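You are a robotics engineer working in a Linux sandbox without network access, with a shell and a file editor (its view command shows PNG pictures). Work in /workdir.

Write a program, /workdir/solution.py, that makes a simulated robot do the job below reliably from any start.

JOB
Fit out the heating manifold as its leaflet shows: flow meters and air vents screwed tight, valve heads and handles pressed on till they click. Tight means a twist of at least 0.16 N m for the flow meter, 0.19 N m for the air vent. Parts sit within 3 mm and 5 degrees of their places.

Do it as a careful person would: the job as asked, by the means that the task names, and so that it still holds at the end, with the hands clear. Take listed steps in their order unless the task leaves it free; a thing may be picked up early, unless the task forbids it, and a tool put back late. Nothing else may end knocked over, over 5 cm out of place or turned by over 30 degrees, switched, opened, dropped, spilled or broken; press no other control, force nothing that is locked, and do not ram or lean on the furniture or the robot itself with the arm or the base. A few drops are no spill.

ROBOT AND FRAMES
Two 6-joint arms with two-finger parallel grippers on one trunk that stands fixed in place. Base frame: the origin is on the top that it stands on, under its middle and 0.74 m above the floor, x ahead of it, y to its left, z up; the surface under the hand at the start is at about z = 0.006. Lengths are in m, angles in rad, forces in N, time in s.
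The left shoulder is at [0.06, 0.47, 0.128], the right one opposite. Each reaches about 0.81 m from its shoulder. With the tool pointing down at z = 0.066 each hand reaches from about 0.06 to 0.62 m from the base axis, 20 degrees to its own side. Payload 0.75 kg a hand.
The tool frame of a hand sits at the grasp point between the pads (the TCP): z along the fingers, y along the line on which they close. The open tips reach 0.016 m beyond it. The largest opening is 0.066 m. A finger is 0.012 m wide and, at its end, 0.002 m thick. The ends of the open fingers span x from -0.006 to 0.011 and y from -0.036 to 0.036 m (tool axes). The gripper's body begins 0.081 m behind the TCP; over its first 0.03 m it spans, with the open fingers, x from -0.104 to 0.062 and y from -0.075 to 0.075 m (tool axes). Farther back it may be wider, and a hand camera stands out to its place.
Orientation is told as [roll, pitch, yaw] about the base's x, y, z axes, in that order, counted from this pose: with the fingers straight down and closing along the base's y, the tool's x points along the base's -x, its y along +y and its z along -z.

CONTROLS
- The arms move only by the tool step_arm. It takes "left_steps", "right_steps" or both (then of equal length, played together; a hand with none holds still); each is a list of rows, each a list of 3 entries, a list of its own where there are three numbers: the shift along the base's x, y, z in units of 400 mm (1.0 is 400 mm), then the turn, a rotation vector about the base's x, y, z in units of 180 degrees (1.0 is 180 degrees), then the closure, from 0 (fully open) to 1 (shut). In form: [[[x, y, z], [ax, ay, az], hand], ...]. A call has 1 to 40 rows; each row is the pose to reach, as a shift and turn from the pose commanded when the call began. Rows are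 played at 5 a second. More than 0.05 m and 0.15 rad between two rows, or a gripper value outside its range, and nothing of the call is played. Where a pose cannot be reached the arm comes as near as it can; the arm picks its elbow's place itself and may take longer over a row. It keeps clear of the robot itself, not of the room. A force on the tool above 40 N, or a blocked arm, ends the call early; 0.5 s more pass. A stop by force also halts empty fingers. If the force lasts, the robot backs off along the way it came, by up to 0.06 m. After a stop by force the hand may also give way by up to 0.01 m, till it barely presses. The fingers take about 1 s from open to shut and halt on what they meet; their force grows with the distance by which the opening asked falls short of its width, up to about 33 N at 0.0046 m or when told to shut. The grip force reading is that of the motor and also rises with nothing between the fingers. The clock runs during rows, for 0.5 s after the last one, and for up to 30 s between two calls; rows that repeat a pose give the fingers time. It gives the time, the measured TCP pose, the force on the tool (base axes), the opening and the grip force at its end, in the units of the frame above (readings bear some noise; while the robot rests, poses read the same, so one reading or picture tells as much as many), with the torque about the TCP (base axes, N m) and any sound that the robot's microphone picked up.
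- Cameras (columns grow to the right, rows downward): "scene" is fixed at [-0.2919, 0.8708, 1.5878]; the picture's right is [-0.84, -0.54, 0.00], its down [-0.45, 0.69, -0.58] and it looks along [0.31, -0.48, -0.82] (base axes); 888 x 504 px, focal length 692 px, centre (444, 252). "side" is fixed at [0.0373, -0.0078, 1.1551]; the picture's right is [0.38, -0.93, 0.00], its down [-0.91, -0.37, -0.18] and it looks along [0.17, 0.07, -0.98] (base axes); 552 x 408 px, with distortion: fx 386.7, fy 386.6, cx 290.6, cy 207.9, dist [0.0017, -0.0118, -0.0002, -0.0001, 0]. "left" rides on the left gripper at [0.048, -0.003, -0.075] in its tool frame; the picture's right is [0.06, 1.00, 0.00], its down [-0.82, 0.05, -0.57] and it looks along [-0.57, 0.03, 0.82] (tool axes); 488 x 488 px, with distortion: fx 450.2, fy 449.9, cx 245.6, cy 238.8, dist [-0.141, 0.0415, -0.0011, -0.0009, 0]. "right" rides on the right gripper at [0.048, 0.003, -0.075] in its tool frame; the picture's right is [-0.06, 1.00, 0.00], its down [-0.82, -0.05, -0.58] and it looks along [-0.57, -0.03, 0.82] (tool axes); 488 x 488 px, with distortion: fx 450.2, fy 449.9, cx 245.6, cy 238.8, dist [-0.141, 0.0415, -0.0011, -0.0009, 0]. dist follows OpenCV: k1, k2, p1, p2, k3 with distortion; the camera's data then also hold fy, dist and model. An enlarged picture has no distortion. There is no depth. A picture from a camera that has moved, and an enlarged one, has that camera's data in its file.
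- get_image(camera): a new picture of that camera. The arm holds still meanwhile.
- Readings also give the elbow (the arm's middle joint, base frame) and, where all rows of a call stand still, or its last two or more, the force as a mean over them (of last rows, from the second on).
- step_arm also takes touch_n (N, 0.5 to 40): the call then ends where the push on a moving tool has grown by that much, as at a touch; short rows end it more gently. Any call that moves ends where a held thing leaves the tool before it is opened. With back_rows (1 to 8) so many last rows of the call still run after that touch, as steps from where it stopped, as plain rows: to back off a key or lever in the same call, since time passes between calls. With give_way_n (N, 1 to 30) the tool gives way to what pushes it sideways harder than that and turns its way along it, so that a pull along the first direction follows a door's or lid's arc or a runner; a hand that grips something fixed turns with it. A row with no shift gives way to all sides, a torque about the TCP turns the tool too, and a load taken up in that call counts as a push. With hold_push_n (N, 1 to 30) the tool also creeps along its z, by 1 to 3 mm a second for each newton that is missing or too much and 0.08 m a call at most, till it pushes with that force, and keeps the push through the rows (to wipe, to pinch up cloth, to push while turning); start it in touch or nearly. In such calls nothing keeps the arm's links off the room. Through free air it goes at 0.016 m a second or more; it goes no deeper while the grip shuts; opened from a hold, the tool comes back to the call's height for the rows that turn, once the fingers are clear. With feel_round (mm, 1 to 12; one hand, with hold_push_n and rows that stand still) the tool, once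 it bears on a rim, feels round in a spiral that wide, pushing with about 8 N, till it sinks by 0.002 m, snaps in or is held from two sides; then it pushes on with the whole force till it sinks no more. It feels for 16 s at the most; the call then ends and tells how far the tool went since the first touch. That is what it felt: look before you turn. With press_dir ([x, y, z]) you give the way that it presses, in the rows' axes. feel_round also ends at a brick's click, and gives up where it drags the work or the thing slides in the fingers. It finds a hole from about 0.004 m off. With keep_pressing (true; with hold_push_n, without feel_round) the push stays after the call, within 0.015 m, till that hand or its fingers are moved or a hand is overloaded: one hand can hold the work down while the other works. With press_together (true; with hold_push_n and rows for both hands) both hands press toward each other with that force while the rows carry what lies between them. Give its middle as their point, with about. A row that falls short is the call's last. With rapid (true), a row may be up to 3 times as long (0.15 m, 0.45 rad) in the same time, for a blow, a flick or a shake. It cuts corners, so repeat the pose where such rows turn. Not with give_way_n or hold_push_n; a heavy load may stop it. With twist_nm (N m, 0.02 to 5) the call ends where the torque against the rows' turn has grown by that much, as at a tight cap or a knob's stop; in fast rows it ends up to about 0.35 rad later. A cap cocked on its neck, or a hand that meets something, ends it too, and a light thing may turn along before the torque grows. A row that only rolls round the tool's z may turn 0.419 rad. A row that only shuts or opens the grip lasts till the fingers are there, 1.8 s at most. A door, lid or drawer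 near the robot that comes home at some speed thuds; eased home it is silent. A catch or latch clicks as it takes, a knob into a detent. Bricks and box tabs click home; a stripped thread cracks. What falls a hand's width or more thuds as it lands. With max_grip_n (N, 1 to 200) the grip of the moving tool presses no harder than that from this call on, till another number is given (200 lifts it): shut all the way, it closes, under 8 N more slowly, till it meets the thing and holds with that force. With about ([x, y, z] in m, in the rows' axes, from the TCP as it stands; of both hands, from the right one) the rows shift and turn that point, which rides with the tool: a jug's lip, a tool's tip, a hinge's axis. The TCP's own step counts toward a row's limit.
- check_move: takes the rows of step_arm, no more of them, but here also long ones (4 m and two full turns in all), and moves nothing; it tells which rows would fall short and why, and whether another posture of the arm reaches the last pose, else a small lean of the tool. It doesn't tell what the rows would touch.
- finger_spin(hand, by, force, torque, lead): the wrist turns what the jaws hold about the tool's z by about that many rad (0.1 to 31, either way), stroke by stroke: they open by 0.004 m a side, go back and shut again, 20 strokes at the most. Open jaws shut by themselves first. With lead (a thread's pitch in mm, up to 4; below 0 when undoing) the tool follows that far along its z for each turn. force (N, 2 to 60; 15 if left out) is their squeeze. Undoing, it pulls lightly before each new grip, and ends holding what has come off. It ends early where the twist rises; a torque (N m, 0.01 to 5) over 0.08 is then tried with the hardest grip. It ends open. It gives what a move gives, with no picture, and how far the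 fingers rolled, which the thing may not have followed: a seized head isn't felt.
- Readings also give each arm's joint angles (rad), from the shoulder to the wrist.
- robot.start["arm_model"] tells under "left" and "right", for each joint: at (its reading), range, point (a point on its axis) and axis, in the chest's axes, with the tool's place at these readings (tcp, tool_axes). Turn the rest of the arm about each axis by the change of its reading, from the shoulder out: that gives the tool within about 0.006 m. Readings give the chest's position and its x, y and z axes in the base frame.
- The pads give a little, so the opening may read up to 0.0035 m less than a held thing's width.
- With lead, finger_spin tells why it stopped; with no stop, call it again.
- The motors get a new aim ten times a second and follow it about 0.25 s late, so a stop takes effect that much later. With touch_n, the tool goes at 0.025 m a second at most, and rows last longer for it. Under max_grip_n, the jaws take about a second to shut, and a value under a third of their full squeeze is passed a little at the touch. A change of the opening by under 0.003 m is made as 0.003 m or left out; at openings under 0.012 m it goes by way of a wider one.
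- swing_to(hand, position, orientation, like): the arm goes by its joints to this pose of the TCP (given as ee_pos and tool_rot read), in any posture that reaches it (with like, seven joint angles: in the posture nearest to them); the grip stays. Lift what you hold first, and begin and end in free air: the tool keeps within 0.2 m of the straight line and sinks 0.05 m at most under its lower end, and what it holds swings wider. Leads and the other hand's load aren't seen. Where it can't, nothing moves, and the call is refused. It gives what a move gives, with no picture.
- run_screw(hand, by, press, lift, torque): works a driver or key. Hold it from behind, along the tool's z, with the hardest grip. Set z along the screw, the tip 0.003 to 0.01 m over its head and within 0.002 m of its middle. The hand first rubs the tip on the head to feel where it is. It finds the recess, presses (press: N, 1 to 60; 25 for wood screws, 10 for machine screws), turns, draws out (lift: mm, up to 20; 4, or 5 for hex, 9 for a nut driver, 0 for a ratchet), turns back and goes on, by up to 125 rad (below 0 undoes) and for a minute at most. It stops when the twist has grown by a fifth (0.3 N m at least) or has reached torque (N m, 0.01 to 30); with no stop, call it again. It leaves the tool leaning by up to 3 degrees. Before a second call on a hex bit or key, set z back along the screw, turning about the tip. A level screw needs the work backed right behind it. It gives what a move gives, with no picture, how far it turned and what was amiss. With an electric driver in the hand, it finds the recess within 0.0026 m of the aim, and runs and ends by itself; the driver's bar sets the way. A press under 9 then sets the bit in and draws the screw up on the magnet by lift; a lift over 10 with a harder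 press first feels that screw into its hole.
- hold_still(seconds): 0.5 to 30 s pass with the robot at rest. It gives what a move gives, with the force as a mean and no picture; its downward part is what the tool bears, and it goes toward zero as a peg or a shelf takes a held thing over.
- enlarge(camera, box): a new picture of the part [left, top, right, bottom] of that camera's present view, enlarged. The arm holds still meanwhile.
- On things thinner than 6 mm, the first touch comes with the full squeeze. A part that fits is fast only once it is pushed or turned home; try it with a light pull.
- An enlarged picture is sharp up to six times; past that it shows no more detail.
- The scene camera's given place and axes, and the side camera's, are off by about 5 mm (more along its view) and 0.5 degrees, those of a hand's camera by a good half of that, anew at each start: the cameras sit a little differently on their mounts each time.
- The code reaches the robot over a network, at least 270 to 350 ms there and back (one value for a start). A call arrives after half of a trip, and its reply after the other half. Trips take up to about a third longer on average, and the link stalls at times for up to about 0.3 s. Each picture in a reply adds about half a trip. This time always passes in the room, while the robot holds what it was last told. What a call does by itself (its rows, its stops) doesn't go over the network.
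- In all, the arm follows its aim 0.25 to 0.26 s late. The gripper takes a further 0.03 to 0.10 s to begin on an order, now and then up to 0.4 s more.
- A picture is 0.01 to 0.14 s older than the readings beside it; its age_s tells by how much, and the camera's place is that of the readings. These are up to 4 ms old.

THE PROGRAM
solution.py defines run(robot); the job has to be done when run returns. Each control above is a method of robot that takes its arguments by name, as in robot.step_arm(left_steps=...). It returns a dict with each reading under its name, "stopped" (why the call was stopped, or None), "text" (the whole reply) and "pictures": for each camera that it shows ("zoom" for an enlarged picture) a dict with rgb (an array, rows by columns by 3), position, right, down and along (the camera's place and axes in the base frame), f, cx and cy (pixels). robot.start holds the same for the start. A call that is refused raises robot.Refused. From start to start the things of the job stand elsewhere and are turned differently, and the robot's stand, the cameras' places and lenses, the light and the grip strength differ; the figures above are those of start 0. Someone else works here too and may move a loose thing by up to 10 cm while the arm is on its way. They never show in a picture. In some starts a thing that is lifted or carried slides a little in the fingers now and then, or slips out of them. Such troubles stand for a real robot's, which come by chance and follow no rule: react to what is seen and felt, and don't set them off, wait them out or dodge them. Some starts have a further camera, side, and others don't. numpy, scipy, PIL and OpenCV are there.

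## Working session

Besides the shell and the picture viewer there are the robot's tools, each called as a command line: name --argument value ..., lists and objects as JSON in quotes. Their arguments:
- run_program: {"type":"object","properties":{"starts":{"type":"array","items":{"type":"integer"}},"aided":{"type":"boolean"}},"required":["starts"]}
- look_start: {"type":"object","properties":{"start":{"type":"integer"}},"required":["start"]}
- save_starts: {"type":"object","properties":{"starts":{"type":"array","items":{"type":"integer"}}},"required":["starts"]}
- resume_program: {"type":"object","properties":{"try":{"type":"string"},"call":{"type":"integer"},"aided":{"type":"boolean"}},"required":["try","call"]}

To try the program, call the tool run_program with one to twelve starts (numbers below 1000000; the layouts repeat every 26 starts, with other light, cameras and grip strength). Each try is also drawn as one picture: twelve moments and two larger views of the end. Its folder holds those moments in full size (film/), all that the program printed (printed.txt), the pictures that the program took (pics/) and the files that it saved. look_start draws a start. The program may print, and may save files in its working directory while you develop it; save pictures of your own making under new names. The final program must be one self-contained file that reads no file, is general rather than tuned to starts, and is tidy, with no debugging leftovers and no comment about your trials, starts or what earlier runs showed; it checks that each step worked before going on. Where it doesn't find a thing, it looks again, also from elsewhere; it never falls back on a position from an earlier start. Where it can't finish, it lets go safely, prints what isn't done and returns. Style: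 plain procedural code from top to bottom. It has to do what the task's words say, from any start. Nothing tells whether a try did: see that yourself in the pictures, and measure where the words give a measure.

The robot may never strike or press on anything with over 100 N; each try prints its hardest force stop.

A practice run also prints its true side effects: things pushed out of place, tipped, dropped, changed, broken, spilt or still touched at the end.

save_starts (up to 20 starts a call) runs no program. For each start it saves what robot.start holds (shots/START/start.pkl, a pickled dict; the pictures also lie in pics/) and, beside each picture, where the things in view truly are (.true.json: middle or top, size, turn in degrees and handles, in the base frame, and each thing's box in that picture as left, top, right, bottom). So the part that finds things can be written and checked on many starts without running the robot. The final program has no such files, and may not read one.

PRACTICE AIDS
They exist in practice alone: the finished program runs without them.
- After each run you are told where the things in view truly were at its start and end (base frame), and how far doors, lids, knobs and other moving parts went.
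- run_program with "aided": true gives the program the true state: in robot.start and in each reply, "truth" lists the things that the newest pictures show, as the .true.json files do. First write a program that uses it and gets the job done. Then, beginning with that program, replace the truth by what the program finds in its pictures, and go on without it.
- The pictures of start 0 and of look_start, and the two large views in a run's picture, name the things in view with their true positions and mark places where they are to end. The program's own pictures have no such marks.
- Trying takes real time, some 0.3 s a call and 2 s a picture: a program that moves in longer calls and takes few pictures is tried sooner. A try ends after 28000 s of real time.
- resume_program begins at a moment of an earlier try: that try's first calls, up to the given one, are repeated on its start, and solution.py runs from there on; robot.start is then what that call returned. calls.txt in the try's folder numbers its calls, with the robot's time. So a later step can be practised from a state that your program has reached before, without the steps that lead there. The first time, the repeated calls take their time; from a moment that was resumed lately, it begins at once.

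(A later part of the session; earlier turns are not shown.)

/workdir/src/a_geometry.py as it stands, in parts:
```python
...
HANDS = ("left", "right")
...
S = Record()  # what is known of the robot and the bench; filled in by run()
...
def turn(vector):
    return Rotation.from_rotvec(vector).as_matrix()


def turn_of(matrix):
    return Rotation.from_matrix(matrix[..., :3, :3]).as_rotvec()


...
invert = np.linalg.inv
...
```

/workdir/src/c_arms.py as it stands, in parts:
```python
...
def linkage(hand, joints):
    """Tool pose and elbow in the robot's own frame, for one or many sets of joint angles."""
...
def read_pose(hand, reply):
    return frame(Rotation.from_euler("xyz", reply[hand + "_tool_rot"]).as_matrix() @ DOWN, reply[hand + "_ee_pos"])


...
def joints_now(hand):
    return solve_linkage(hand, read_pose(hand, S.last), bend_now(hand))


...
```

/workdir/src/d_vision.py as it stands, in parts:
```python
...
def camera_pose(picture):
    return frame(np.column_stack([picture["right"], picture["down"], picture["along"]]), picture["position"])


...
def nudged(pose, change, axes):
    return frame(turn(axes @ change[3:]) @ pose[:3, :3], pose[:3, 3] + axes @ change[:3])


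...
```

```bash
cd /workdir; cat src/g_calib.py src/h_survey.py src/x_dev.py exp/survey.py dev/lib.py build.py
```

```text
# ---------------------------------------------------------------- finding the manifold, gauging the arms

PARK = np.array([-0.3, -0.45, 1.6, 0, 1.7, -0.3])


def wake(robot):
    S.robot, S.last, S.arms, S.parts, S.views = robot, robot.start, {}, [], []
    for hand in HANDS:
        mount = invert(read_pose(hand, robot.start)) @ camera_pose(robot.start["pictures"][hand])
        S.arms[hand] = Record(base=np.eye(4), offsets=np.zeros(6), told_mount=mount, mount=mount, doubt=0.005,
                              closure=0.0, way=np.zeros(6), held=None, sightings=[], errors=np.zeros(18))
        guess_aim(hand)


def spot_manifold(camera):
    """The manifold's pose in the robot's frame as a fixed camera shows it, or None."""
    picture = call("get_image", camera=camera)["pictures"][camera]
    view = make_view(picture, camera_pose(picture))
    guesses = [frame(turn(yaw * Z), (x, y, 0))
               for x, y, yaw in product((0.28, 0.38), np.arange(-0.2, 0.31, 0.1), np.arange(-0.15, 0.16, 0.05))]
    fits = []
    for _, pose in slide_outline(view, MANIFOLD, guesses, 0.07 / view.pose[2, 3], 0.01, shrink=1)[:4]:
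        start = frame(turn(turn_of(pose)[2] * Z), drop_onto(view, project(view, pose[:3, 3]), 0))
        fits.append(fit_outline([view], MANIFOLD, start, [0.02, 0.02, 1e-4, 0.01, 0.01, 0.05], (3, 2, 2), 0.006))
    best = max(fits, key=lambda fit: fit.share, default=None)
    return best.pose if best and best.share > 0.5 else None


def arm_with(hand, errors):
    """Base, joint offsets and camera mount that go with a set of errors."""
    arm = S.arms[hand]
    return (invert(S.manifold) @ shift(errors[:3]) @ spin(errors[3:6], shoulder(hand)), errors[6:12],
            nudged(arm.told_mount, errors[12:], np.eye(3)))


def sight_manifold(view, span):
    """Note where the manifold truly lies in this view; gives whether it was made out."""
    start, eye, axis = np.eye(4), view.pose[:3, 3], view.pose[:3, 2]
    blockers = part_solids()
    if span:
        rolls = [spin(roll * axis, eye) for roll in np.arange(-int(span / 0.03), span / 0.03) * 0.02]
        start = (slide_outline(view, MANIFOLD, rolls, span, 0.005, blockers) or [(0, start)])[0][1]
    fit = fit_outline([view], MANIFOLD, start, [0.015] * 3 + [0.04] * 3, (10, 7, 5, 3, 2, 2), 0.004, blockers)
    note('sight', view.hand, round(fit.share, 2), fit.count, np.round(fit.pose[:3, 3] * 1000, 1), np.round(np.degrees(turn_of(fit.pose)), 2))
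    if fit.share < 0.6 or fit.count < 250:
        return False
    spread = invert(fit.sureness) * 4 + np.diag([0.0003] * 3 + [0.002] * 3) ** 2
    S.arms[view.hand].sightings.append((view.joints, invert(view.pose) @ fit.pose, np.linalg.cholesky(invert(spread)).T))
    return True


def gauge(hand):
    """Fit the arm's errors to all of its sightings of the manifold."""
    arm = S.arms[hand]
    joints, seen, weights = map(np.array, zip(*arm.sightings))
    doubt = np.array([0.02, 0.02, 0.004, 0.004, 0.004, 0.02, 0.002, 0.015, 0.015, 0.05, 0.05, 0.06] + [0.003] * 3 + [0.005] * 3)

    def misfit(scaled):
        base, offsets, mount = arm_with(hand, scaled * doubt)
        poses = base @ linkage(hand, joints + offsets)[0] @ mount @ seen
        return np.append(weights @ np.hstack([poses[:, :3, 3], turn_of(poses)])[..., None], scaled)

    result = least_squares(misfit, arm.errors / doubt, loss="soft_l1", f_scale=2)
    arm.errors = result.x * doubt
    arm.base, arm.offsets, arm.mount = arm_with(hand, arm.errors)
    return np.sqrt(np.mean(result.fun[:-18] ** 2))


def viewpoint(hand, target, distance, heading, tilt):
    """The tool pose from which the hand's camera sees target in the free part of its picture."""
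    pose = pointing(np.zeros(3), heading, tilt)
    camera = pose @ S.arms[hand].mount
    return shift(target - carry(camera, distance * unit(np.array([0, -0.1, 1])))) @ pose


def calibrate(hand):
    """Look at the manifold from many sides and fit the arm's errors; gives whether that worked."""
    arm = S.arms[hand]
    foot = carry(arm.base, shoulder(hand))
    poses = np.array([viewpoint(hand, np.array([0, y, 0.06]), distance, np.arctan2(y - foot[1], -foot[0]) + heading, tilt)
                      for y, distance, heading, tilt in product((-0.19, -0.1, 0, 0.09), (0.22, 0.3, 0.36),
                                                                np.linspace(-1.8, 1.8, 9), (-0.45, -0.1, 0.25))])
    joints = joints_for(hand, poses)
    joints = joints[reachable(joints) & (joints[:, 4] > 0.6) & (joints[:, 2] > 0.65) & (clearance(hand, joints, OPEN, obstacles(), far=0.06) > 0.055)]
    chosen = [joints[length((joints - np.median(joints, 0))).argmin()]]
    while len(chosen) < 16:
        chosen.append(joints[length((joints[:, None] - chosen) * [2, 1.5, 1.5, 1.5, 1.5, 0.7]).min(1).argmax()])
    for batch in (chosen[:9], chosen[9:]):
        while batch and len(arm.sightings) < 9:
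            nearest = int(np.argmin(np.abs(np.array(batch) - joints_now(hand)).max(1))) if arm.sightings else 0
            if travel(hand, batch.pop(nearest)):
                view = look(hand)
                S.views.append(view)
                if sight_manifold(view, 0.2 if len(arm.sightings) < 3 else 0.06):
                    misfit = gauge(hand)
                    note('gauge', round(misfit, 2), np.round(arm.errors[:3] * 1000, 1), np.round(np.degrees(arm.errors[3:12]), 2), np.round(arm.errors[12:15] * 1000, 1), np.round(np.degrees(arm.errors[15:]), 2))
    arm.doubt = 0.0015
    for view in S.views:
        view.pose = tool_at(view.hand, view.joints) @ S.arms[view.hand].mount
    return len(arm.sightings) >= 6


def begin(robot):
    wake(robot)
    for hand in HANDS:
        swing(hand, PARK)
    S.manifold = spot_manifold("scene")
    S.leaflet = shift((0.09, 0.03, 0))
    for hand in HANDS:
        S.arms[hand].base = invert(S.manifold)
    for hand in HANDS:
        calibrate(hand)
        park(hand)
        checkpoint(hand)


# ---------------------------------------------------------------- looking over the bench

def bench_cells():
    """Points at a part's height all over the bench where a part may lie."""
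    cells = np.array(list(product(np.arange(-0.34, 0.27, 0.02), np.arange(-0.44, 0.53, 0.02), [0.018])))
    cells[distance_to(MANIFOLD[0], cells) < 0.0065, 2] += BOARD_TOP
    cells[distance_to(MANIFOLD[1], cells) < 0, 2] += RACK_TOP
    solids = MANIFOLD + placed(leaflet_solids(), S.leaflet) + robot_solids()
    return cells[np.min([distance_to(s, cells) for s in solids], 0) > 0.008]


def cells_shown(pose, cells, solids):
    """Which cells a hand's camera at this pose shows well, clear of its open fingers."""
    local = (cells - pose[:3, 3]) @ pose[:3, :3]
    u, v = np.abs(local[:, 0] / local[:, 2]), local[:, 1] / local[:, 2]
    shown = ((local[:, 2] > 0.1) & (length(local) < 0.52) & (np.abs(v) < 0.47)
             & ((u < 0.2 + 0.25 * np.maximum(v, 0)) | (v < -0.36) & (u < 0.45))
             & (unit(pose[:3, 3] - cells)[:, 2] > 0.7))
    shown[shown] = ~hidden(solids, pose[:3, 3], cells[shown])
    return shown


def survey_stations(hand, cells):
    """Postures high over the bench, and the cells that each shows."""
    poses = []
    for swing_angle, reach, tilt, roll in product(np.linspace(-0.1, 1.28, 9), (0.2, 0.29, 0.38, 0.46), (-0.45, -0.1, 0.3),
                                                  (-2.8, -1.5, 0, 1.5, 2.8)):
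        heading = SIDE[hand] * swing_angle
        wrist = shoulder(hand) + reach * turn(heading * Z) @ X + (0.43 - 0.3 * reach) * Z
        poses.append(pointing(wrist, heading, tilt) @ spin(roll * Z) @ shift(HAND * Z))
    joints = solve_linkage(hand, np.array(poses), 1)
    joints = joints[reachable(joints) & (joints[:, 2] > 0.6) & (clearance(hand, joints, OPEN, obstacles()) > 0.04)]
    solids = [s for s in obstacles() if max(s.radius, s.half) > 0.02]
    return joints, np.array([cells_shown(pose, cells, solids) for pose in tool_at(hand, joints) @ S.arms[hand].mount])


import pickle, os, time
np.set_printoptions(precision=4, suppress=True, linewidth=220)
LOG = open('log.txt', 'a'); NCALL = [0]; NPIC = [0]
def note(*a):
    print(f'[{NCALL[0]}]', *a, file=LOG, flush=True)
def say(*a):
    print(f'[{NCALL[0]}]', *a); note(*a)
_call = call
def call(name, **k):
    NCALL[0] += 1
    r = _call(name, **k)
    if r.get('pictures'): NPIC[0] += 1
    extra = {a: b for a, b in r.items() if a not in S.robot.start and 'joints allow' not in a and a not in ('truth', 'pictures')}
    short = {a: (len(b) if 'steps' in a else b) for a, b in k.items() if a not in ('position', 'orientation', 'like')}
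    h = k.get('hand') or ('left' if 'left_steps' in k else 'right')
    st = '' if 'left_ee_pos' not in r else f"p={np.round(tool_now(h)[:3,3]*1000,1)} F={r[h+'_wrist_force']} T={r[h+'_ft_torque']} w={r[h+'_grip_width']} ff={r[h+'_finger_force']}"
    note('  >', name, short, st, 'STOPPED ' + str(r['stopped']) if r.get('stopped') else '', extra or '', f'pic {NPIC[0]}' if r.get('pictures') else '')
    if 'truth' in r: S.truth = r['truth']
    return r
def save_state(name):
    d = {k: v for k, v in vars(S).items() if k not in ('robot', 'views')}
    pickle.dump((d, NCALL[0]), open(name + '.pkl', 'wb'))
def load_state(robot, path):
    d, NCALL[0] = pickle.load(open(path, 'rb')); vars(S).update(d); S.robot = robot
_hand_view = hand_view
def hand_view(hand, picture, opening):
    v = _hand_view(hand, picture, opening)
    os.makedirs('views', exist_ok=True)
    d = {k: x for k, x in vars(S).items() if k not in ('robot', 'last', 'arms', 'views')}
    d['arms'] = {h: Record(**{k: x for k, x in vars(a).items() if k != 'sightings'}) for h, a in S.arms.items()}
    d['last'] = {k: x for k, x in S.last.items() if k != 'pictures'}
    pickle.dump((hand, {k: (cv2.imencode('.png', x)[1] if k == 'rgb' else x) for k, x in picture.items()}, opening, d), open(f'views/{NCALL[0]:04d}.pkl', 'wb'))
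    return v
def checkpoint(name=''):
    os.makedirs('states', exist_ok=True); save_state(f'states/{NCALL[0]:04d}'); note('checkpoint', name)
def run(robot):
    begin(robot); S.leaflet=shift((0.17 if S.manifold[1,3]<0.025 or S.manifold[1,3]>0.07 else 0.09,0.03,0))
    cells=bench_cells(); seen=sum(cells_shown(v.pose,cells,obstacles()).astype(int) for v in S.views); n=0
    st={h:survey_stations(h,cells) for h in HANDS}
    for h in HANDS[::-1]:
        J,shown=st[h]; mine=(cells[:,1]+S.manifold[1,3])*SIDE[h]<0.03
        for k in range(10):
            gain=shown@(0.25**seen*np.where(mine,1,0.3)); i=(gain/(1+0.1*np.abs(J-joints_now(h)).max(1))).argmax(); note('gain',gain[i],(seen==0).sum())
            if gain[i]<8: break
            if travel(h,J[i]): look(h); seen+=shown[i]; n+=1
            shown[i]=False
        park(h)
    checkpoint(); say(n,(seen==0).sum(),len(cells))
import glob,pickle,sys,os,json,time
for _f in sorted(glob.glob('/workdir/src/[a-w]_*.py')): exec(compile(open(_f).read(),_f,'exec'))
np.set_printoptions(precision=4,suppress=True,linewidth=220)
def note(*a): print(*a)
def checkpoint(*a): pass
def load_view(f,keep_arms=False):
    hand,pic,opening,d=pickle.load(open(f,'rb')); pic['rgb']=cv2.imdecode(pic['rgb'],1)
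    if keep_arms: d.pop('arms')
    vars(S).update(d); return hand_view(hand,pic,opening)
def load_pic(f):
    p=json.load(open(f[:-4]+'.json'))
    for k in ('position','right','down','along','dist'):
        if k in p: p[k]=np.array(p[k],float)
    p['rgb']=cv2.imread(f)[...,::-1].copy(); return p
def canvas(view,k=1):
    im=view.rgb[...,::-1].copy(); e=view.free&~(cv2.erode(view.free.astype('u1'),np.ones((3,3)))>0); im[e]=(255,0,255)
    return cv2.resize(im,None,fx=k,fy=k,interpolation=cv2.INTER_CUBIC)
def draw(im,view,solids,col=(0,255,0),step=0.0015,blockers=()):
    k=im.shape[0]/view.rgb.shape[0]
    for u in seen_outline(view,solids,list(blockers),step)[1]:
        im[int(round((u[1]+.5)*k-.5)),int(round((u[0]+.5)*k-.5))]=col
    return im
def sheet(ims,cols,out,h=None):
    h=h or ims[0].shape[0]; ims=[cv2.resize(i,(int(i.shape[1]*h/i.shape[0]),h),interpolation=cv2.INTER_AREA) if i.shape[0]!=h else i for i in ims]
    w=max(i.shape[1] for i in ims); ims=[np.pad(i,((0,0),(0,w-i.shape[1]),(0,0))) for i in ims]
    while len(ims)%cols: ims.append(np.zeros_like(ims[0]))
    cv2.imwrite(out,np.vstack([np.hstack(ims[i:i+cols]) for i in range(0,len(ims),cols)]))
def label(im,t): cv2.putText(im,str(t),(4,16),0,0.55,(0,0,0),3); cv2.putText(im,str(t),(4,16),0,0.55,(0,255,255),1); return im
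"""build.py [exp]: concatenates src into solution.py; with a name, appends the dev harness and exp/NAME.py"""
import glob,sys,re
core=''.join(open(f).read() for f in sorted(glob.glob('/workdir/src/[a-w]_*.py')))
if len(sys.argv)>1:
    out=core+open('/workdir/src/x_dev.py').read()+''.join(open(f'/workdir/exp/{n}.py').read() for n in sys.argv[1:])
else:
    out=''.join(l for l in core.splitlines(True) if not re.match(r'\s*(note|checkpoint)\(',l)).rstrip()+'\n'
open('/workdir/solution.py','w').write(out); compile(out,'solution.py','exec'); print(len(out.splitlines()),'lines')
```

```bash
cd /workdir; cat exp/common.py exp/e1.py; for s in 28 30 34 42; do echo == $s; grep -c hold_still runs/019_start$s/log.txt; grep -c get_image runs/019_start$s/log.txt; grep gauge runs/019_start$s/log.txt | sed -n '9p;18p'; done; sed -n 1,40p runs/019_start28/log.txt | cut -c1-200
```

```text
def spy(point, rad=0.06, cam='scene', tag=''):
    p=S.robot.start['pictures'][cam]; v=make_view(p, invert(S.manifold)@camera_pose(p)); H,W=p['rgb'].shape[:2]
    u=project(v,np.array(point,float))-20*('dist' in p); r=rad*v.f/((point-v.pose[:3,3])@v.pose[:3,2]); a=r*W/H
    u=np.clip(u,[a,r],[W-a,H-r]); q=call('enlarge',camera=cam,box=[int(b) for b in (u[0]-a,u[1]-r,u[0]+a,u[1]+r)])['pictures']['zoom']
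    im=q['rgb'][...,::-1].copy(); im=im[:,(W-H)//2:(W+H)//2].copy(); cv2.putText(im,f'{NCALL[0]} {tag}',(4,22),0,0.8,(0,255,255),2)
    os.makedirs('spy',exist_ok=True); cv2.imwrite(f'spy/{NCALL[0]:04d}.png',im)
    if hasattr(S,'truth'):
        T=S.truth['things'] if isinstance(S.truth,dict) else S.truth
        for t in T:
            c=np.array(t['centre'])-ORIGIN
            if length(c-point)<0.05 and t['name'] in('flow meter','air vent','valve head','valve handle'): say('truth',tag,t['name'],np.round(c*1000),t['yaw'],t['tilt'])
def show(view,solids,tag=''):
    im=cv2.resize(view.rgb[...,::-1],None,fx=1.5,fy=1.5,interpolation=cv2.INTER_CUBIC)
    for u in seen_outline(view,solids,[],0.0012)[1]: im[int((u[1]+.5)*1.5),int((u[0]+.5)*1.5)]=(0,255,0)
    cv2.putText(im,f'{NCALL[0]} {tag}',(4,22),0,0.8,(0,255,255),2); os.makedirs('spy',exist_ok=True); cv2.imwrite(f'spy/{NCALL[0]:04d}_h.png',im)
def best_joints(hand,poses,opening=OPEN,but=None,load=np.zeros((0,4)),near=None):
    "poses: list of pose-sequences; choose the one with best clearance"
    out=[]
    for k,P in enumerate(poses):
        for bend in (1,-1):
            q=joints_for(hand,np.array(P),bend)
            if reachable(q).all() and np.abs(np.diff(q,axis=0)).max(initial=0)<1:
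                c=clearance(hand,q,opening,obstacles(but),load,table=0.01).min(); out.append((min(c,0.012)+0.01*min(np.abs(q[:,4]).min(),0.8)-0.001*np.abs(q[0,3])-0.0005*np.abs(q[0,5]),k,q,c))
    assert out,'nothing reachable'
    b=max(out,key=lambda o:o[0]); note('best',len(out),b[1],b[2][-1],b[3]); return b[1],b[2]
def lying(kind,xy,yaw):
    a=turn(np.radians(yaw)*Z)@X; z={'flow meter':0.0133,'air vent':0.0165,'valve head':0.02}.get(kind,0.008)
    p=Record(kind=kind,pose=axis_frame(a,[*(np.array(xy)-ORIGIN[:2]),z]),state='loose'); S.parts.append(p); return p
def refine(hand,part,doubt=(0.004,0.004,0.0005,0.01,0.01,0.1),dist=0.2):
    c=part.pose[:3,3]
    k,q=best_joints(hand,[[viewpoint(hand,c,dist,h,t)] for h in np.arange(-3.1,3.1,0.3) for t in(-0.4,-0.2,0)])
    assert travel(hand,q[0]); v=look(hand); sol=SHAPES[part.kind]
    p=slide_outline(v,sol,[spin(a*Z,c)@part.pose for a in np.arange(-0.3,0.31,0.06)],0.06,0.002,MANIFOLD,1)[0][1]
    p=frame(turn(turn_of(p@invert(part.pose))[2]*Z)@part.pose[:3,:3],drop_onto(v,project(v,p[:3,3]),c[2]))
    f=fit_outline([v],sol,p,doubt,(6,4,3,2),0.0015,MANIFOLD); say('refine',round(f.share,2),np.round((f.pose[:3,3]-c)*1000,1)); part.pose=f.pose; show(v,placed(sol,f.pose))
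def side_grasps(part,at,tilt,low=0.003):
    a=part.pose[:3,2]; out=[]
    for flip in (1,-1):
        z=-Z*np.cos(tilt)-a*np.sin(tilt); z=unit(z); y=flip*unit(np.cross(a,Z)); G=frame(np.column_stack([np.cross(y,z),y,z]),carry(part.pose,at*Z))
        lowest=carry(G,finger_points(0.05).reshape(-1,3))[:,2].min()
        out.append(G@shift(-Z*max(0,(low-lowest)/-z[2])))
    return out
def in_hand(hand,part,doubt=(0.003,0.001,0.003,0.02,0.1,0.02)):
    v=look(hand); sol=SHAPES[part.kind]
    f=fit_outline([v],sol,v.tool@part.grip,doubt,(14,10,7,5,3,2),0.001,axes=v.tool[:3,:3]); g=invert(v.tool)@f.pose
    say('in hand',round(f.share,2),f.count,'d',np.round((g[:3,3]-part.grip[:3,3])*1000,1),np.round(np.degrees(np.cross(part.grip[:3,2],g[:3,2])),1)); part.grip=g; show(v,placed(sol,f.pose))
def pick(hand,part,grasps,opening=0.056,back=0.05):
    k,q=best_joints(hand,[[G@shift(-back*Z),G@shift(-0.015*Z),G,shift(0.05*Z)@G] for G in grasps],opening,part); G=grasps[k]
    set_opening(hand,opening); assert travel(hand,q[0])
    glide(hand,G@shift(-0.012*Z)); settle(hand,G@shift(-0.012*Z),0.002); glide(hand,G,0.006); say('at grasp',np.round((invert(G)@tool_now(hand))[:3,3]*1000,1))
    set_opening(hand,0); part.grip=invert(tool_now(hand))@part.pose; part.grip[1,3]=0; part.state='held'; S.arms[hand].held=part
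    say('grip',S.last[hand+'_grip_width'],S.last[hand+'_finger_force']); glide(hand,shift(0.05*Z)@G)
def upright_tools(part,pos,yaws=np.arange(-3.1,3.1,0.1)):
    return [frame(turn(a*Z),pos)@invert(part.grip) for a in yaws]
def tip_report(hand,part,target,tag=''):
    P=tool_now(hand)@part.grip; say(tag,'centre-target',np.round((P[:3,3]-target)*1000,1),'tilt',np.round(np.degrees(P[:2,2]),1),'F',S.last[hand+'_wrist_force'],S.last['stopped'])
ORIGIN=np.array([0.345,0.095,0])
def run(robot):
    begin(robot); S.leaflet=shift((0.172,0.01,0)); h='left'
    m=lying('flow meter',(0.212,0.035),90); lying('valve head',(0.156,0.14),-100)
    refine(h,m); pick(h,m,side_grasps(m,-0.003,0.75)); in_hand(h,m); spy(tool_now(h)[:3,3])
    port=FLOW+0.075*Y; seat=port+0.015*Z
    T=upright_tools(m,seat); k,q=best_joints(h,[[shift(0.04*Z)@t,shift(0.01*Z)@t] for t in T],0.026); G=T[k]
    assert travel(h,q[0]); in_hand(h,m); checkpoint()
    G=min(upright_tools(m,seat,np.arange(-3.14,3.14,0.01)),key=lambda t:length(turn_of(invert(t)@G)))
    glide(h,shift(0.016*Z)@G); settle(h,shift(0.013*Z)@G,0.0008,8,m.grip[:3,3]); tip_report(h,m,seat,'above'); spy(port)
    glide(h,shift(-0.004*Z)@G,0.003,touch_n=5); tip_report(h,m,seat,'touch'); spy(port)
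    play(h,[S.arms[h].aim]*5,hold_push_n=5,press_dir=[0,0,-1]); tip_report(h,m,seat,'push'); spy(port)
    play(h,[S.arms[h].aim]*5,hold_push_n=5,press_dir=[0,0,-1],feel_round=3); tip_report(h,m,seat,'feel'); say(S.last['text'][:0]); spy(port)
    P=tool_now(h)@m.grip; set_opening(h,0.045); m.state='loose'; S.arms[h].held=None; m.pose=P; spy(port,tag='open')
    glide(h,tool_now(h)@shift(-0.05*Z)); spy(port,tag='away'); checkpoint()
    T=[pointing(port+(0.0235+0.012)*Z,a) for a in np.arange(-3.1,3.1,0.2)]; k,q=best_joints(h,[[shift(0.06*Z)@t,t] for t in T],0.045,m); G=T[k]
    assert travel(h,q[0]); glide(h,shift(0.02*Z)@G); settle(h,shift(0.02*Z)@G); show(look(h),placed(SHAPES[m.kind],shift(port+0.0235*Z))+MANIFOLD); glide(h,G); settle(h,G); spy(port,tag='top'); checkpoint()
    for i in range(3):
        r=call('finger_spin',hand=h,by=12,force=15,torque=0.25,lead=1.5); guess_aim(h); spy(port,tag='spun')
    say(r['text'])
== 28
51
80
[58] gauge 0.4 [-14.4 -12.9  -3.7] [-0.46  0.15 -0.07  0.   -0.02 -0.44  1.08 -1.78  0.03] [ 2.9 -0.6 -7.2] [ 0.25 -0.07  0.  ]
[77] gauge 0.41 [-15.7 -11.1   4.3] [-0.37 -0.04 -0.1  -0.   -0.06  0.08 -1.19 -0.88 -0.49] [ 1.8  0.7 -2.1] [ 0.45 -0.1  -0.01]
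== 30
26
61
[27] gauge 0.38 [ 2.4 -7.  -1.5] [-0.22  0.41 -0.05  0.   -0.34 -0.27  1.83 -0.15  1.62] [-0.8  1.   0.6] [ 0.2  -0.12 -0.02]
[48] gauge 0.31 [-7.  -9.1  1.9] [-0.21 -0.21 -0.79 -0.01  0.28 -0.14  0.45  0.07  1.83] [ 2.1  2.  -4.3] [ 0.1   0.15 -0.  ]
== 34
45
74
[44] gauge 0.33 [-0.2 26.1  6.2] [ 0.54 -0.76  0.52 -0.    0.78  0.24  2.   -1.71 -1.52] [-1.  -0.8  1.7] [-0.03  0.07  0.02]
[65] gauge 0.49 [ 1.5 24.8 -5.3] [ 0.46 -0.21  0.07  0.   -0.06  0.44 -0.77 -0.99 -0.7 ] [ 1.7 -0.  -0. ] [ 0.18 -0.07 -0.  ]
== 42
48
76
[55] gauge 0.28 [-6.5  9.7  1. ] [ 0.24 -0.34 -0.23  0.    0.34 -0.27 -1.23 -0.34 -0.75] [-0.5 -1.3 -1.6] [ 0.07 -0.13  0.02]
[74] gauge 0.41 [ 3.  14.4 -2.4] [-0.19  0.05  1.1   0.01 -0.41  0.13 -3.4   1.77  3.02] [2.7 2.1 4.3] [-0.32  0.1   0.  ]
[1]   > swing_to {'hand': 'left'} p=[303.8 543.9 357.2] F=[3.5, -0.5, 4.6] T=[-0.03, 0.05, 0.05] w=0.066 ff=0.1   
[2]   > swing_to {'hand': 'right'} p=[ 303.6 -544.2  357. ] F=[2.4, -0.4, 2.9] T=[0.02, 0.0, -0.03] w=0.066 ff=0.2   
[3]   > get_image {'camera': 'scene'}   {'taken': ''} pic 1
[4]   > step_arm {'left_steps': 16} p=[-31.1  41.1 184.6] F=[-3.6, 4.8, -2.7] T=[0.05, -0.03, -0.05] w=0.066 ff=0.1   
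[5]   > get_image {'camera': 'left'}   {'taken': ''} pic 2
[6]   > hold_still {'seconds': 1.0} p=[ -28.  -627.8  349.6] F=[1.5, 0.2, 1.5] T=[0.03, 0.03, -0.05] w=0.066 ff=0.0  {'left_mean force': [-2.9, 4.93, -1.51], 'right_mean force': [2.02, 0.18, 1.87]} 
[7]   > get_image {'camera': 'left'}   {'taken': ''} pic 3
[8]   > hold_still {'seconds': 1.0} p=[ -28.1 -627.8  349.6] F=[1.5, 0.5, 2.1] T=[0.04, 0.03, -0.03] w=0.066 ff=0.1  {'left_mean force': [-2.52, 4.52, -1.47], 'right_mean force': [1.74, 0.29, 1.73]} 
[9]   > get_image {'camera': 'left'}   {'taken': ''} pic 4
[9] sight left 0.47 681 [18.5 33.1 -7.3] [ 5.13 -2.72  0.38]
[10]   > step_arm {'left_steps': 10} p=[ 19.8 272.4 259.1] F=[5.1, -1.3, 3.3] T=[0.1, -0.01, 0.04] w=0.066 ff=0.0   
[11]   > get_image {'camera': 'left'}   {'taken': ''} pic 5
[12]   > hold_still {'seconds': 1.0} p=[ -28.3 -627.9  349.5] F=[1.0, 0.4, 1.7] T=[0.05, 0.03, -0.04] w=0.066 ff=0.1  {'left_mean force': [4.41, -1.5, 1.97], 'right_mean force': [1.31, 0.13, 1.22]} 
[13]   > get_image {'camera': 'left'}   {'taken': ''} pic 6
[14]   > hold_still {'seconds': 1.0} p=[ -28.4 -627.9  349.5] F=[1.4, 0.1, 0.3] T=[0.0, 0.03, -0.01] w=0.066 ff=0.0  {'left_mean force': [3.66, -1.75, 1.65], 'right_mean force': [1.21, 0.13, 0.8]} 
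[15]   > get_image {'camera': 'left'}   {'taken': ''} pic 7
[16]   > hold_still {'seconds': 1.0} p=[ -28.4 -628.   349.5] F=[1.3, 0.2, 0.3] T=[0.03, 0.01, -0.03] w=0.066 ff=0.0  {'left_mean force': [3.4, -1.3, 1.41], 'right_mean force': [1.19, 0.2, 0.89]} 
[17]   > get_image {'camera': 'left'}   {'taken': ''} pic 8
[18]   > hold_still {'seconds': 1.0} p=[ -28.5 -628.   349.5] F=[1.7, -0.2, 0.8] T=[0.02, 0.01, -0.03] w=0.066 ff=0.1  {'left_mean force': [2.74, -1.34, 1.39], 'right_mean force': [0.89, 0.21, 0.7]} 
[18] sight left 0.79 1466 [ -0.4  22.  -15. ] [ 2.04  1.43 -0.28]
[18] gauge 0.03 [-10.   -5.3   0.7] [-0.01 -0.02 -0.07  0.   -0.36 -0.27  1.68 -1.2   0.14] [-0.2 -0.2 -0.3] [-0.01 -0.01  0.  ]
[19]   > step_arm {'left_steps': 11} p=[ 75.5 141.3 317.1] F=[-5.0, 3.8, -5.3] T=[-0.03, 0.04, 0.04] w=0.066 ff=0.1   
[20]   > get_image {'camera': 'left'}   {'taken': ''} pic 9
[21]   > hold_still {'seconds': 1.0} p=[ -28.5 -628.2  349.6] F=[0.8, 0.5, 0.4] T=[0.03, 0.02, -0.07] w=0.066 ff=0.0  {'left_mean force': [-2.69, 2.21, -1.84], 'right_mean force': [0.83, 0.14, 0.53]} 
[22]   > get_image {'camera': 'left'}   {'taken': ''} pic 10
[23]   > hold_still {'seconds': 1.0} p=[ -28.6 -628.2  349.6] F=[1.1, 0.6, 0.0] T=[0.03, 0.04, -0.03] w=0.066 ff=0.1  {'left_mean force': [-2.12, 1.71, -1.69], 'right_mean force': [0.83, 0.32, 0.43]} 
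[24]   > get_image {'camera': 'left'}   {'taken': ''} pic 11
[25]   > hold_still {'seconds': 1.0} p=[ -28.6 -628.2  349.6] F=[0.9, 0.9, 1.5] T=[0.0, -0.01, -0.02] w=0.066 ff=0.0  {'left_mean force': [-2.18, 1.6, -1.19], 'right_mean force': [0.57, 0.39, 0.34]} 
[26]   > get_image {'camera': 'left'}   {'taken': ''} pic 12
[27]   > hold_still {'seconds': 1.0} p=[ -28.7 -628.3  349.6] F=[0.6, 0.4, 0.2] T=[0.01, -0.02, -0.02] w=0.066 ff=0.0  {'left_mean force': [-1.61, 1.47, -1.04], 'right_mean force': [0.83, 0.24, 0.26]}
[27] sight left 0.83 946 [-3.7  4.4 -1.7] [ 0.08  0.45 -0.1 ]
[27] gauge 0.22 [-11.6  -7.3   0.9] [-0.13 -0.03 -0.68  0.01 -0.24 -0.5   1.54 -1.43  0.77] [ 4.3  0.  -0.8] [ 0.13  0.06 -0.01]
[28]   > step_arm {'left_steps': 10} p=[-19.   -9.8 198.5] F=[-1.7, 3.2, 0.8] T=[0.05, 0.14, -0.05] w=0.066 ff=0.1   
[29]   > get_image {'camera': 'left'}   {'taken': ''} pic 13
[30]   > hold_still {'seconds': 1.0} p=[ -28.7 -628.3  349.7] F=[0.4, 0.7, -0.4] T=[-0.02, 0.0, -0.01] w=0.066 ff=0.1  {'left_mean force': [-0.91, 1.91, -0.21], 'right_mean force': [0.38, 0.27, 0.18]}
[31]   > get_image {'camera': 'left'}   {'taken': ''} pic 14
[32]   > hold_still {'seconds': 1.0} p=[ -28.8 -628.3  349.7] F=[-0.3, 0.1, 0.9] T=[0.06, 0.0, -0.02] w=0.066 ff=0.1  {'left_mean force': [-0.59, 1.86, 0.14], 'right_mean force': [0.59, 0.22, 0.22]} 
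[33]   > get_image {'camera': 'left'}   {'taken': ''} pic 15
[34]   > hold_still {'seconds': 1.0} p=[ -28.8 -628.3  349.7] F=[1.0, 0.3, 0.2] T=[0.03, -0.02, -0.02] w=0.066 ff=0.1  {'left_mean force': [-0.68, 1.88, 0.18], 'right_mean force': [0.47, 0.15, 0.1]} 
[35]   > get_image {'camera': 'left'}   {'taken': ''} pic 16
```

View /workdir/start0/pics/000_side.png

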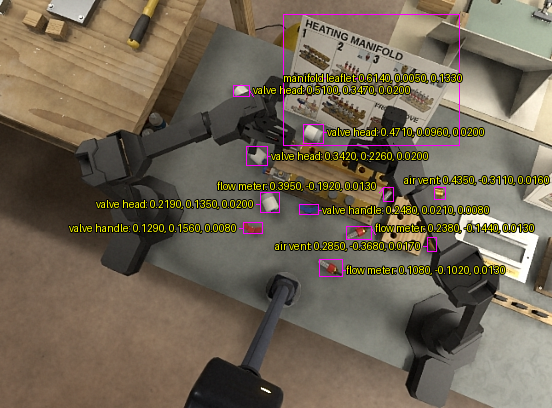

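```bash
cd /workdir; cat > tmp/t1.py <<'E'
exec(open('/workdir/dev/lib.py').read())
for r in ('019_start28','019_start30'):
  for f in sorted(glob.glob(f'runs/{r}/views/*.pkl'))[:22]:
    hand,pic,opening,d=pickle.load(open(f,'rb')); vars(S).update(d)
    dr=invert(read_pose(hand,S.last)@S.arms[hand].told_mount)@camera_pose(pic)
    print(f[-8:-4],hand,np.round(dr[:3,3]*1000,2),np.round(turn_of(dr)*1000,1),pic.get('age_s'),np.round(joints_now(hand),2))
E
python3 tmp/t1.py
```

```text
0009 left [ 0.24 -0.88 -0.56] [-0.3 -0.5  1.2] 0.054 [0.95 0.29 1.33 0.01 1.6  0.01]
0018 left [-0.3  -1.7  -1.07] [ 0.6 -0.6  1.4] 0.029 [ 0.21 -0.16  1.68  0.25  1.6  -1.5 ]
0027 left [-1.78 -2.3  -1.03] [-0.5  1.   0.2] 0.057 [ 0.61  0.3   0.89 -0.09  1.9  -2.03]
0036 left [-0.34 -1.95 -0.7 ] [ 0.9 -0.1 -1.3] 0.041 [ 1.08  0.64  0.79 -0.33  2.   -0.87]
0042 left [ 0.31 -1.08 -0.31] [0.6 0.4 0.6] 0.053 [ 0.87 -0.62  2.04 -0.    1.46  0.03]
0046 left [-0.41  0.05 -0.07] [-0.  -1.2 -1.6] 0.036 [0.66 0.35 0.8  0.49 2.11 1.41]
0052 left [-0.7  -0.41  0.75] [-1.4 -0.   0.2] 0.049 [ 1.2   0.49  0.92 -0.21  1.85  2.13]
0054 left [-0.74  0.46  0.05] [ 0.3 -0.5 -1.5] 0.033 [0.62 0.16 1.56 0.45 1.42 1.52]
0056 left [ 0.08 -0.55  0.08] [-0.9 -0.8  0.7] 0.045 [ 1.3  -0.09  1.74 -0.24  1.44  1.42]
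0058 left [-0.47  0.16  0.12] [0.3 1.3 0.7] 0.029 [0.98 0.15 1.3  0.1  1.69 1.5 ]
0061 right [0.06 0.17 0.25] [ 0.7  1.1 -0.2] 0.041 [ 0.93  0.22  1.42 -0.    1.6   0.01]
0063 right [ 0.22 -0.28 -0.07] [2.1 0.8 0.1] 0.044 [ 1.22 -0.19  1.83 -0.18  1.33  0.78]
0065 right [-0.14  0.09 -0.14] [ 3.1  0.8 -0.4] 0.045 [0.75 0.3  1.35 0.44 1.49 1.58]
0067 right [ 0.2   0.13 -0.18] [0.9 0.2 0.7] 0.036 [1.04 0.48 0.79 0.09 1.84 1.95]
0069 right [-0.13 -0.05 -0.19] [1.1 1.7 0.4] 0.056 [ 1.22  0.34  1.37 -0.25  1.48  1.69]
0071 right [ 0.33  0.33 -0.03] [ 0.4  1.3 -0.4] 0.053 [ 0.56 -0.32  1.81  0.17  1.49 -0.81]
0073 right [-0.08  0.47  0.04] [1.9 2.  0.5] 0.046 [ 0.41  0.36  0.97  0.23  1.88 -1.79]
0075 right [0.03 0.72 0.12] [ 2.3  2.1 -0.1] 0.046 [ 0.85  0.36  1.23 -0.1   1.53 -1.85]
0077 right [-0.11  0.12 -0.05] [1.5 0.1 0. ] 0.057 [ 1.08  0.37  0.77 -0.48  1.94 -1.84]
0080 right [-0.02  0.12  0.02] [2.9 1.6 0.6] 0.037 [ 0.76 -0.49  1.8  -0.    1.93 -1.49]
0082 right [-0.01 -0.09  0.21] [ 0.9 -0.3 -0. ] 0.024 [ 0.25  0.06  1.43  0.    1.35 -1.5 ]
0084 right [0.55 0.03 0.24] [3.4 1.4 0.3] 0.037 [ 0.58 -0.21  1.66  0.    1.79 -1.5 ]
0005 left [-0.21  0.49 -0.02] [-0.4 -0.1 -1. ] 0.101 [0.95 0.35 1.25 0.   1.64 0.01]
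0007 left [-0.29  0.49  0.28] [-0.9 -0.5  0.7] 0.123 [ 1.3   0.47  0.96 -0.15  1.51  0.62]
0009 left [ 0.16 -0.08 -0.17] [-1.2 -0.8 -1.9] 0.109 [1.11 0.43 0.7  0.1  2.07 1.1 ]
0011 left [ 1.05 -0.56  0.07] [-0.9 -1.9 -1.1] 0.098 [0.79 0.49 0.77 0.46 1.8  1.75]
0013 left [-0.14 -0.19 -0.34] [-0.5  1.1 -0.1] 0.093 [ 1.21  0.24  1.52 -0.23  1.29  1.22]
0015 left [-0.17  0.25  0.04] [ 0.2 -0.1  0.3] 0.106 [ 0.97 -0.33  1.83 -0.01  1.39  0.03]
0017 left [0.25 0.9  0.3 ] [ 2.2 -0.5  0.5] 0.115 [ 0.81  0.35  0.81 -0.1   2.02 -1.08]
0019 left [-0.57  0.57  0.62] [-0.  1.  1.] 0.122 [ 0.47  0.1   1.38  0.24  1.62 -1.36]
0027 left [ 0.57  1.03 -0.19] [ 1.6 -0.8 -0.6] 0.1 [ 1.1   0.43  0.88 -0.45  1.77 -1.74]
0030 right [-0.08 -0.09  0.08] [-0.2 -0.9 -1.1] 0.1 [ 0.9   0.21  1.44 -0.    1.59  0.01]
0032 right [-0.15 -0.15  0.49] [ 0.4 -0.  -0.6] 0.093 [ 0.77 -0.33  2.16 -0.01  1.07  0.01]
0034 right [0.1  0.36 0.08] [ 0.3 -1.5 -0.3] 0.099 [ 1.29 -0.49  1.96 -0.21  1.54  0.97]
0036 right [0.07 0.36 0.33] [ 1.7  0.8 -0.1] 0.09 [0.54 0.07 1.67 0.45 1.42 1.51]
0038 right [ 0.01 -0.07  0.23] [0.7 0.3 0.6] 0.093 [1.08 0.43 0.67 0.11 2.04 1.58]
0040 right [ 0.16 -0.69 -0.06] [-0.2 -1.8 -2. ] 0.124 [ 0.11 -0.2   1.7   0.24  1.63 -1.52]
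0042 right [-0.15  0.2   0.37] [ 2.9 -1.9 -1.6] 0.109 [ 0.68  0.11  1.58 -0.1   1.42 -1.85]
0046 right [ 0.2  -0.05  0.12] [ 3.  -2.9 -1.2] 0.106 [ 1.05  0.36  0.78 -0.48  1.93 -1.83]
0048 right [-0.4  -0.15  0.04] [ 2.7 -3.3 -1.8] 0.095 [ 0.27  0.55  0.67  0.21  2.07 -2.2 ]
0051 right [-0.16 -0.    0.24] [ 2.  -1.9 -0.9] 0.115 [ 0.59 -0.48  1.79 -0.    1.93 -1.49]
0053 right [-0.21 -0.03  0.26] [ 1.  -0.4 -0.4] 0.107 [ 0.25 -0.22  1.67 -0.    1.8  -0.01]
0055 right [-0.08  0.01  0.4 ] [2.6 0.  0.5] 0.104 [ 1.27 -0.22  1.66  0.    1.4   2.79]
0057 right [-0.11  0.16  0.44] [ 3.6 -1.1 -1.3] 0.096 [ 0.42  0.35  1.11 -0.    1.38  2.8 ]
```

```bash
cd /workdir; ls runs/019_start28 runs/019_start28/pics | head -30; sed -n 1,30p runs/019_start28/calls.txt | cut -c1-160; python3 - <<'E'
import json,glob,numpy as np
for f in sorted(glob.glob('/workdir/runs/019_start28/pics/*left.json'))[:26]:
    p=json.load(open(f)); print(f[-14:],np.round(np.array(p['position'])*1000,1),np.round(p['along'],4))
E
```

```text
runs/019_start28:
calls.txt
film
film.png
log.txt
pics
printed.txt
solution.py
states
views

runs/019_start28/pics:
000_left.json
000_left.png
000_right.json
000_right.png
000_scene.json
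000_scene.png
000_side.json
000_side.png
003_scene.json
003_scene.png
006_left.json
006_left.png
008_left.json
008_left.png
010_left.json
010_left.png
013_left.json
013_left.png
1 2.0 s swing_to
2 3.4 s swing_to
3 3.9 s get_image
4 10.9 s step_arm
5 11.4 s get_image
6 13.5 s hold_still
7 13.9 s get_image
8 15.9 s hold_still
9 16.3 s get_image
10 19.8 s step_arm
11 20.2 s get_image
12 22.3 s hold_still
13 22.7 s get_image
14 24.8 s hold_still
15 25.2 s get_image
16 27.2 s hold_still
17 27.6 s get_image
18 29.7 s hold_still
19 33.5 s step_arm
20 33.9 s get_image
21 36.0 s hold_still
22 36.4 s get_image
23 38.5 s hold_still
24 39.0 s get_image
25 41.1 s hold_still
26 41.6 s get_image
27 43.6 s hold_still
28 47.1 s step_arm
29 47.6 s get_image
30 49.6 s hold_still
/000_left.json [274.6 267.5 373.3] [ 0.5609  0.0461 -0.8266]
/006_left.json [280.3 155.4 262.9] [ 0.3172 -0.3894 -0.8648]
/008_left.json [280.4 155.  263.1] [ 0.3176 -0.3905 -0.8641]
/010_left.json [280.4 154.5 263.2] [ 0.3178 -0.3919 -0.8634]
/013_left.json [365.4 419.5 316.8] [-0.0771 -0.7568 -0.649 ]
/016_left.json [365.1 419.7 316.6] [-0.0773 -0.7568 -0.649 ]
/018_left.json [364.9 419.8 316.5] [-0.0774 -0.7569 -0.6489]
/020_left.json [364.7 420.2 316.2] [-0.0777 -0.7571 -0.6487]
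/025_left.json [457.1 259.7 390.3] [-0.4022 -0.2877 -0.8692]
/027_left.json [457.1 259.4 390.4] [-0.4019 -0.2877 -0.8694]
/030_left.json [457.1 259.2 390.4] [-0.4017 -0.2876 -0.8695]
/032_left.json [457.3 259.  390.4] [-0.4017 -0.2874 -0.8695]
/036_left.json [334.9 102.5 283.2] [-0.0102 -0.1863 -0.9825]
/039_left.json [334.7 102.3 283. ] [-0.0101 -0.186  -0.9825]
/041_left.json [334.6 102.1 282.8] [-0.0101 -0.1858 -0.9826]
/044_left.json [334.5 102.  282.7] [-0.01   -0.1855 -0.9826]
/048_left.json [159.8 348.6 319.3] [ 0.5393 -0.5463 -0.6409]
/050_left.json [159.7 348.7 319. ] [ 0.5391 -0.5458 -0.6415]
/053_left.json [159.7 348.8 318.4] [ 0.5392 -0.5449 -0.6421]
/055_left.json [319.6 152.7 419.6] [ 0.1282  0.0999 -0.9867]
/058_left.json [319.8 152.8 419.8] [ 0.1289  0.0993 -0.9867]
/061_left.json [231.2  -2.2 284.6] [ 0.3978  0.6305 -0.6665]
/063_left.json [231.   -2.2 283.9] [ 0.3979  0.6312 -0.6658]
/066_left.json [230.8  -2.2 283.4] [ 0.3979  0.6319 -0.6651]
/068_left.json [336.1 154.1 276.6] [ 0.0665  0.153  -0.986 ]
/071_left.json [133.2 144.7 275.9] [ 0.7514  0.0927 -0.6533]
```

```bash
cd /workdir; cat > tmp/t1.py <<'E'
exec(open('/workdir/dev/lib.py').read())
for r in ('019_start28','019_start30','019_start34'):
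 for H in HANDS:
  A=[];B=[];C=[]
  for f in sorted(glob.glob(f'runs/{r}/views/*.pkl')):
    hand,pic,opening,d=pickle.load(open(f,'rb')); vars(S).update(d)
    if hand!=H: continue
    q=np.delete(S.last[hand+'_joint angles'],2); fk=linkage(hand,q)[0]; rp=read_pose(hand,S.last); cp=camera_pose(pic)
    A.append(np.r_[(rp[:3,3]-fk[:3,3])*1000,turn_of(rp@invert(fk))*1000])
    m=invert(fk)@cp; B.append(np.r_[m[:3,3]*1000,turn_of(m)*1000]); m=invert(rp)@cp; C.append(np.r_[m[:3,3]*1000,turn_of(m)*1000])
  print(r,H); 
  for n,a in (('ee-fk',A),('fk->cam',B),('ee->cam',C)): print('  ',n,np.round(np.mean(a,0),2),np.round(np.std(a,0),2))
E
python3 tmp/t1.py
```

```text
019_start28 left
   ee-fk [ 0.11  0.02 -0.09 -0.23  0.08  1.4 ] [0.24 0.24 0.31 1.12 0.96 1.4 ]
   fk->cam [  47.65   -2.72  -74.89 -491.08 -461.42 1456.61] [1.07 0.71 0.48 1.3  1.19 0.84]
   ee->cam [  47.72   -2.64  -75.01 -489.95 -461.6  1457.94] [0.99 0.67 0.27 0.88 0.85 0.75]
019_start28 right
   ee-fk [ 0.04  0.02  0.09  0.55  0.29 -0.81] [0.19 0.2  0.32 1.03 1.08 0.77]
   fk->cam [  47.45    2.98  -75.09 -469.92 -498.56 1573.57] [0.27 0.27 0.32 1.7  1.32 0.64]
   ee->cam [  47.47    2.93  -75.03 -469.58 -497.61 1572.83] [0.29 0.23 0.15 1.57 1.15 0.51]
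019_start30 left
   ee-fk [ 0.11 -0.01  0.15 -0.39 -0.32  1.19] [0.27 0.22 0.31 1.05 0.95 0.87]
   fk->cam [  47.55   -3.08  -75.14 -491.4  -462.04 1457.85] [0.59 0.57 0.38 1.76 1.38 1.06]
   ee->cam [  47.65   -3.07  -75.03 -490.66 -461.46 1459.23] [0.62 0.58 0.23 1.49 1.34 0.8 ]
019_start30 right
   ee-fk [ 0.06 -0.05  0.03 -0.06 -0.04 -0.99] [0.19 0.23 0.28 1.2  1.28 0.77]
   fk->cam [  47.65    2.95  -75.09 -468.88 -499.13 1574.53] [0.19 0.24 0.31 1.58 1.47 0.76]
   ee->cam [  47.61    2.87  -75.1  -468.71 -497.96 1573.77] [0.24 0.17 0.13 1.54 1.05 0.48]
019_start34 left
   ee-fk [-0.04 -0.01 -0.03 -0.3   0.4   1.  ] [0.23 0.2  0.29 0.96 1.05 1.1 ]
   fk->cam [  47.58   -2.79  -74.99 -490.97 -461.88 1457.3 ] [0.58 0.78 0.3  2.08 1.9  0.98]
   ee->cam [  47.59   -2.66  -75.05 -490.06 -461.72 1458.45] [0.61 0.77 0.22 1.75 1.87 0.72]
019_start34 right
   ee-fk [ 0.09 -0.07  0.04  0.42  0.13 -1.1 ] [0.35 0.22 0.3  0.79 1.05 1.13]
   fk->cam [  47.67    2.91  -75.1  -470.14 -498.11 1575.41] [0.38 0.19 0.38 1.84 1.62 1.33]
   ee->cam [  47.66    2.84  -75.08 -469.77 -497.36 1574.35] [0.16 0.19 0.16 1.93 1.69 1.37]
```

```bash
cd /workdir; cat > tmp/t1.py <<'E'
exec(open('/workdir/dev/lib.py').read())
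for r in ('019_start28','019_start30','019_start34','019_start42'):
 for H in HANDS:
  RP=[];CP=[]
  for f in sorted(glob.glob(f'runs/{r}/views/*.pkl')):
    hand,pic,opening,d=pickle.load(open(f,'rb')); vars(S).update(d)
    if hand!=H: continue
    RP.append(read_pose(hand,S.last)); CP.append(camera_pose(pic))
  RP=np.array(RP);CP=np.array(CP); m0=S.arms[H].told_mount
  def res(x):
    P=RP@nudged(m0,x[:6],np.eye(3)); 
    return np.hstack([P[:,:3,3]+x[6:9]-CP[:,:3,3],turn_of(turn(x[9:])@P[:,:3,:3]@np.swapaxes(CP[:,:3,:3],1,2))])*1000
  o=least_squares(lambda x:np.r_[res(x).ravel(),x*10],np.zeros(12))
  print(r,H,np.round(o.x*1000,1),np.round(res(o.x).std(0),2))
E
python3 tmp/t1.py
```

```text
019_start28 left [ 0.9 -0.9  0.1 -0.2  0.1  1.4  0.6  1.  -0.2 -0.1 -0.2  1.6] [0.13 0.19 0.17 0.66 0.67 0.8 ]
019_start28 right [-0.1 -0.  -0.1 -1.1  1.4  0.5 -0.2  0.1 -0.1 -0.4  0.   1.2] [0.24 0.17 0.19 1.11 1.28 0.46]
019_start30 left [-0.4  0.6  0.   1.1  0.6  1.5 -0.7 -0.5  0.1  0.4 -1.4  1.7] [0.18 0.18 0.14 0.79 0.65 0.54]
019_start30 right [-0.1 -0.1 -0.3  0.9  1.9 -0.1  0.  -0.  -0.5  0.9 -1.2 -0.2] [0.15 0.19 0.15 0.53 0.63 0.47]
019_start34 left [ 0.3  0.9  0.  -0.2 -2.3  0.6  0.3 -0.9 -0.2 -1.1  2.   1.5] [0.23 0.22 0.2  0.65 0.82 0.73]
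019_start34 right [ 0.3 -0.1 -0.2 -0.9 -1.7  1.3  0.1 -0.   0.  -1.1  1.7  1. ] [0.16 0.17 0.16 0.75 0.61 1.43]
019_start42 left [-0.9 -0.1 -0.4  0.1 -1.8  1.7 -1.1 -0.1 -0.7  0.8  0.9  0.4] [0.19 0.16 0.18 0.54 0.65 1.12]
019_start42 right [ 0.1  0.1 -0.4  1.4 -0.4 -1.1  0.  -0.1 -0.3  0.9  0.8 -0.1] [0.18 0.19 0.25 0.78 0.76 0.73]
```

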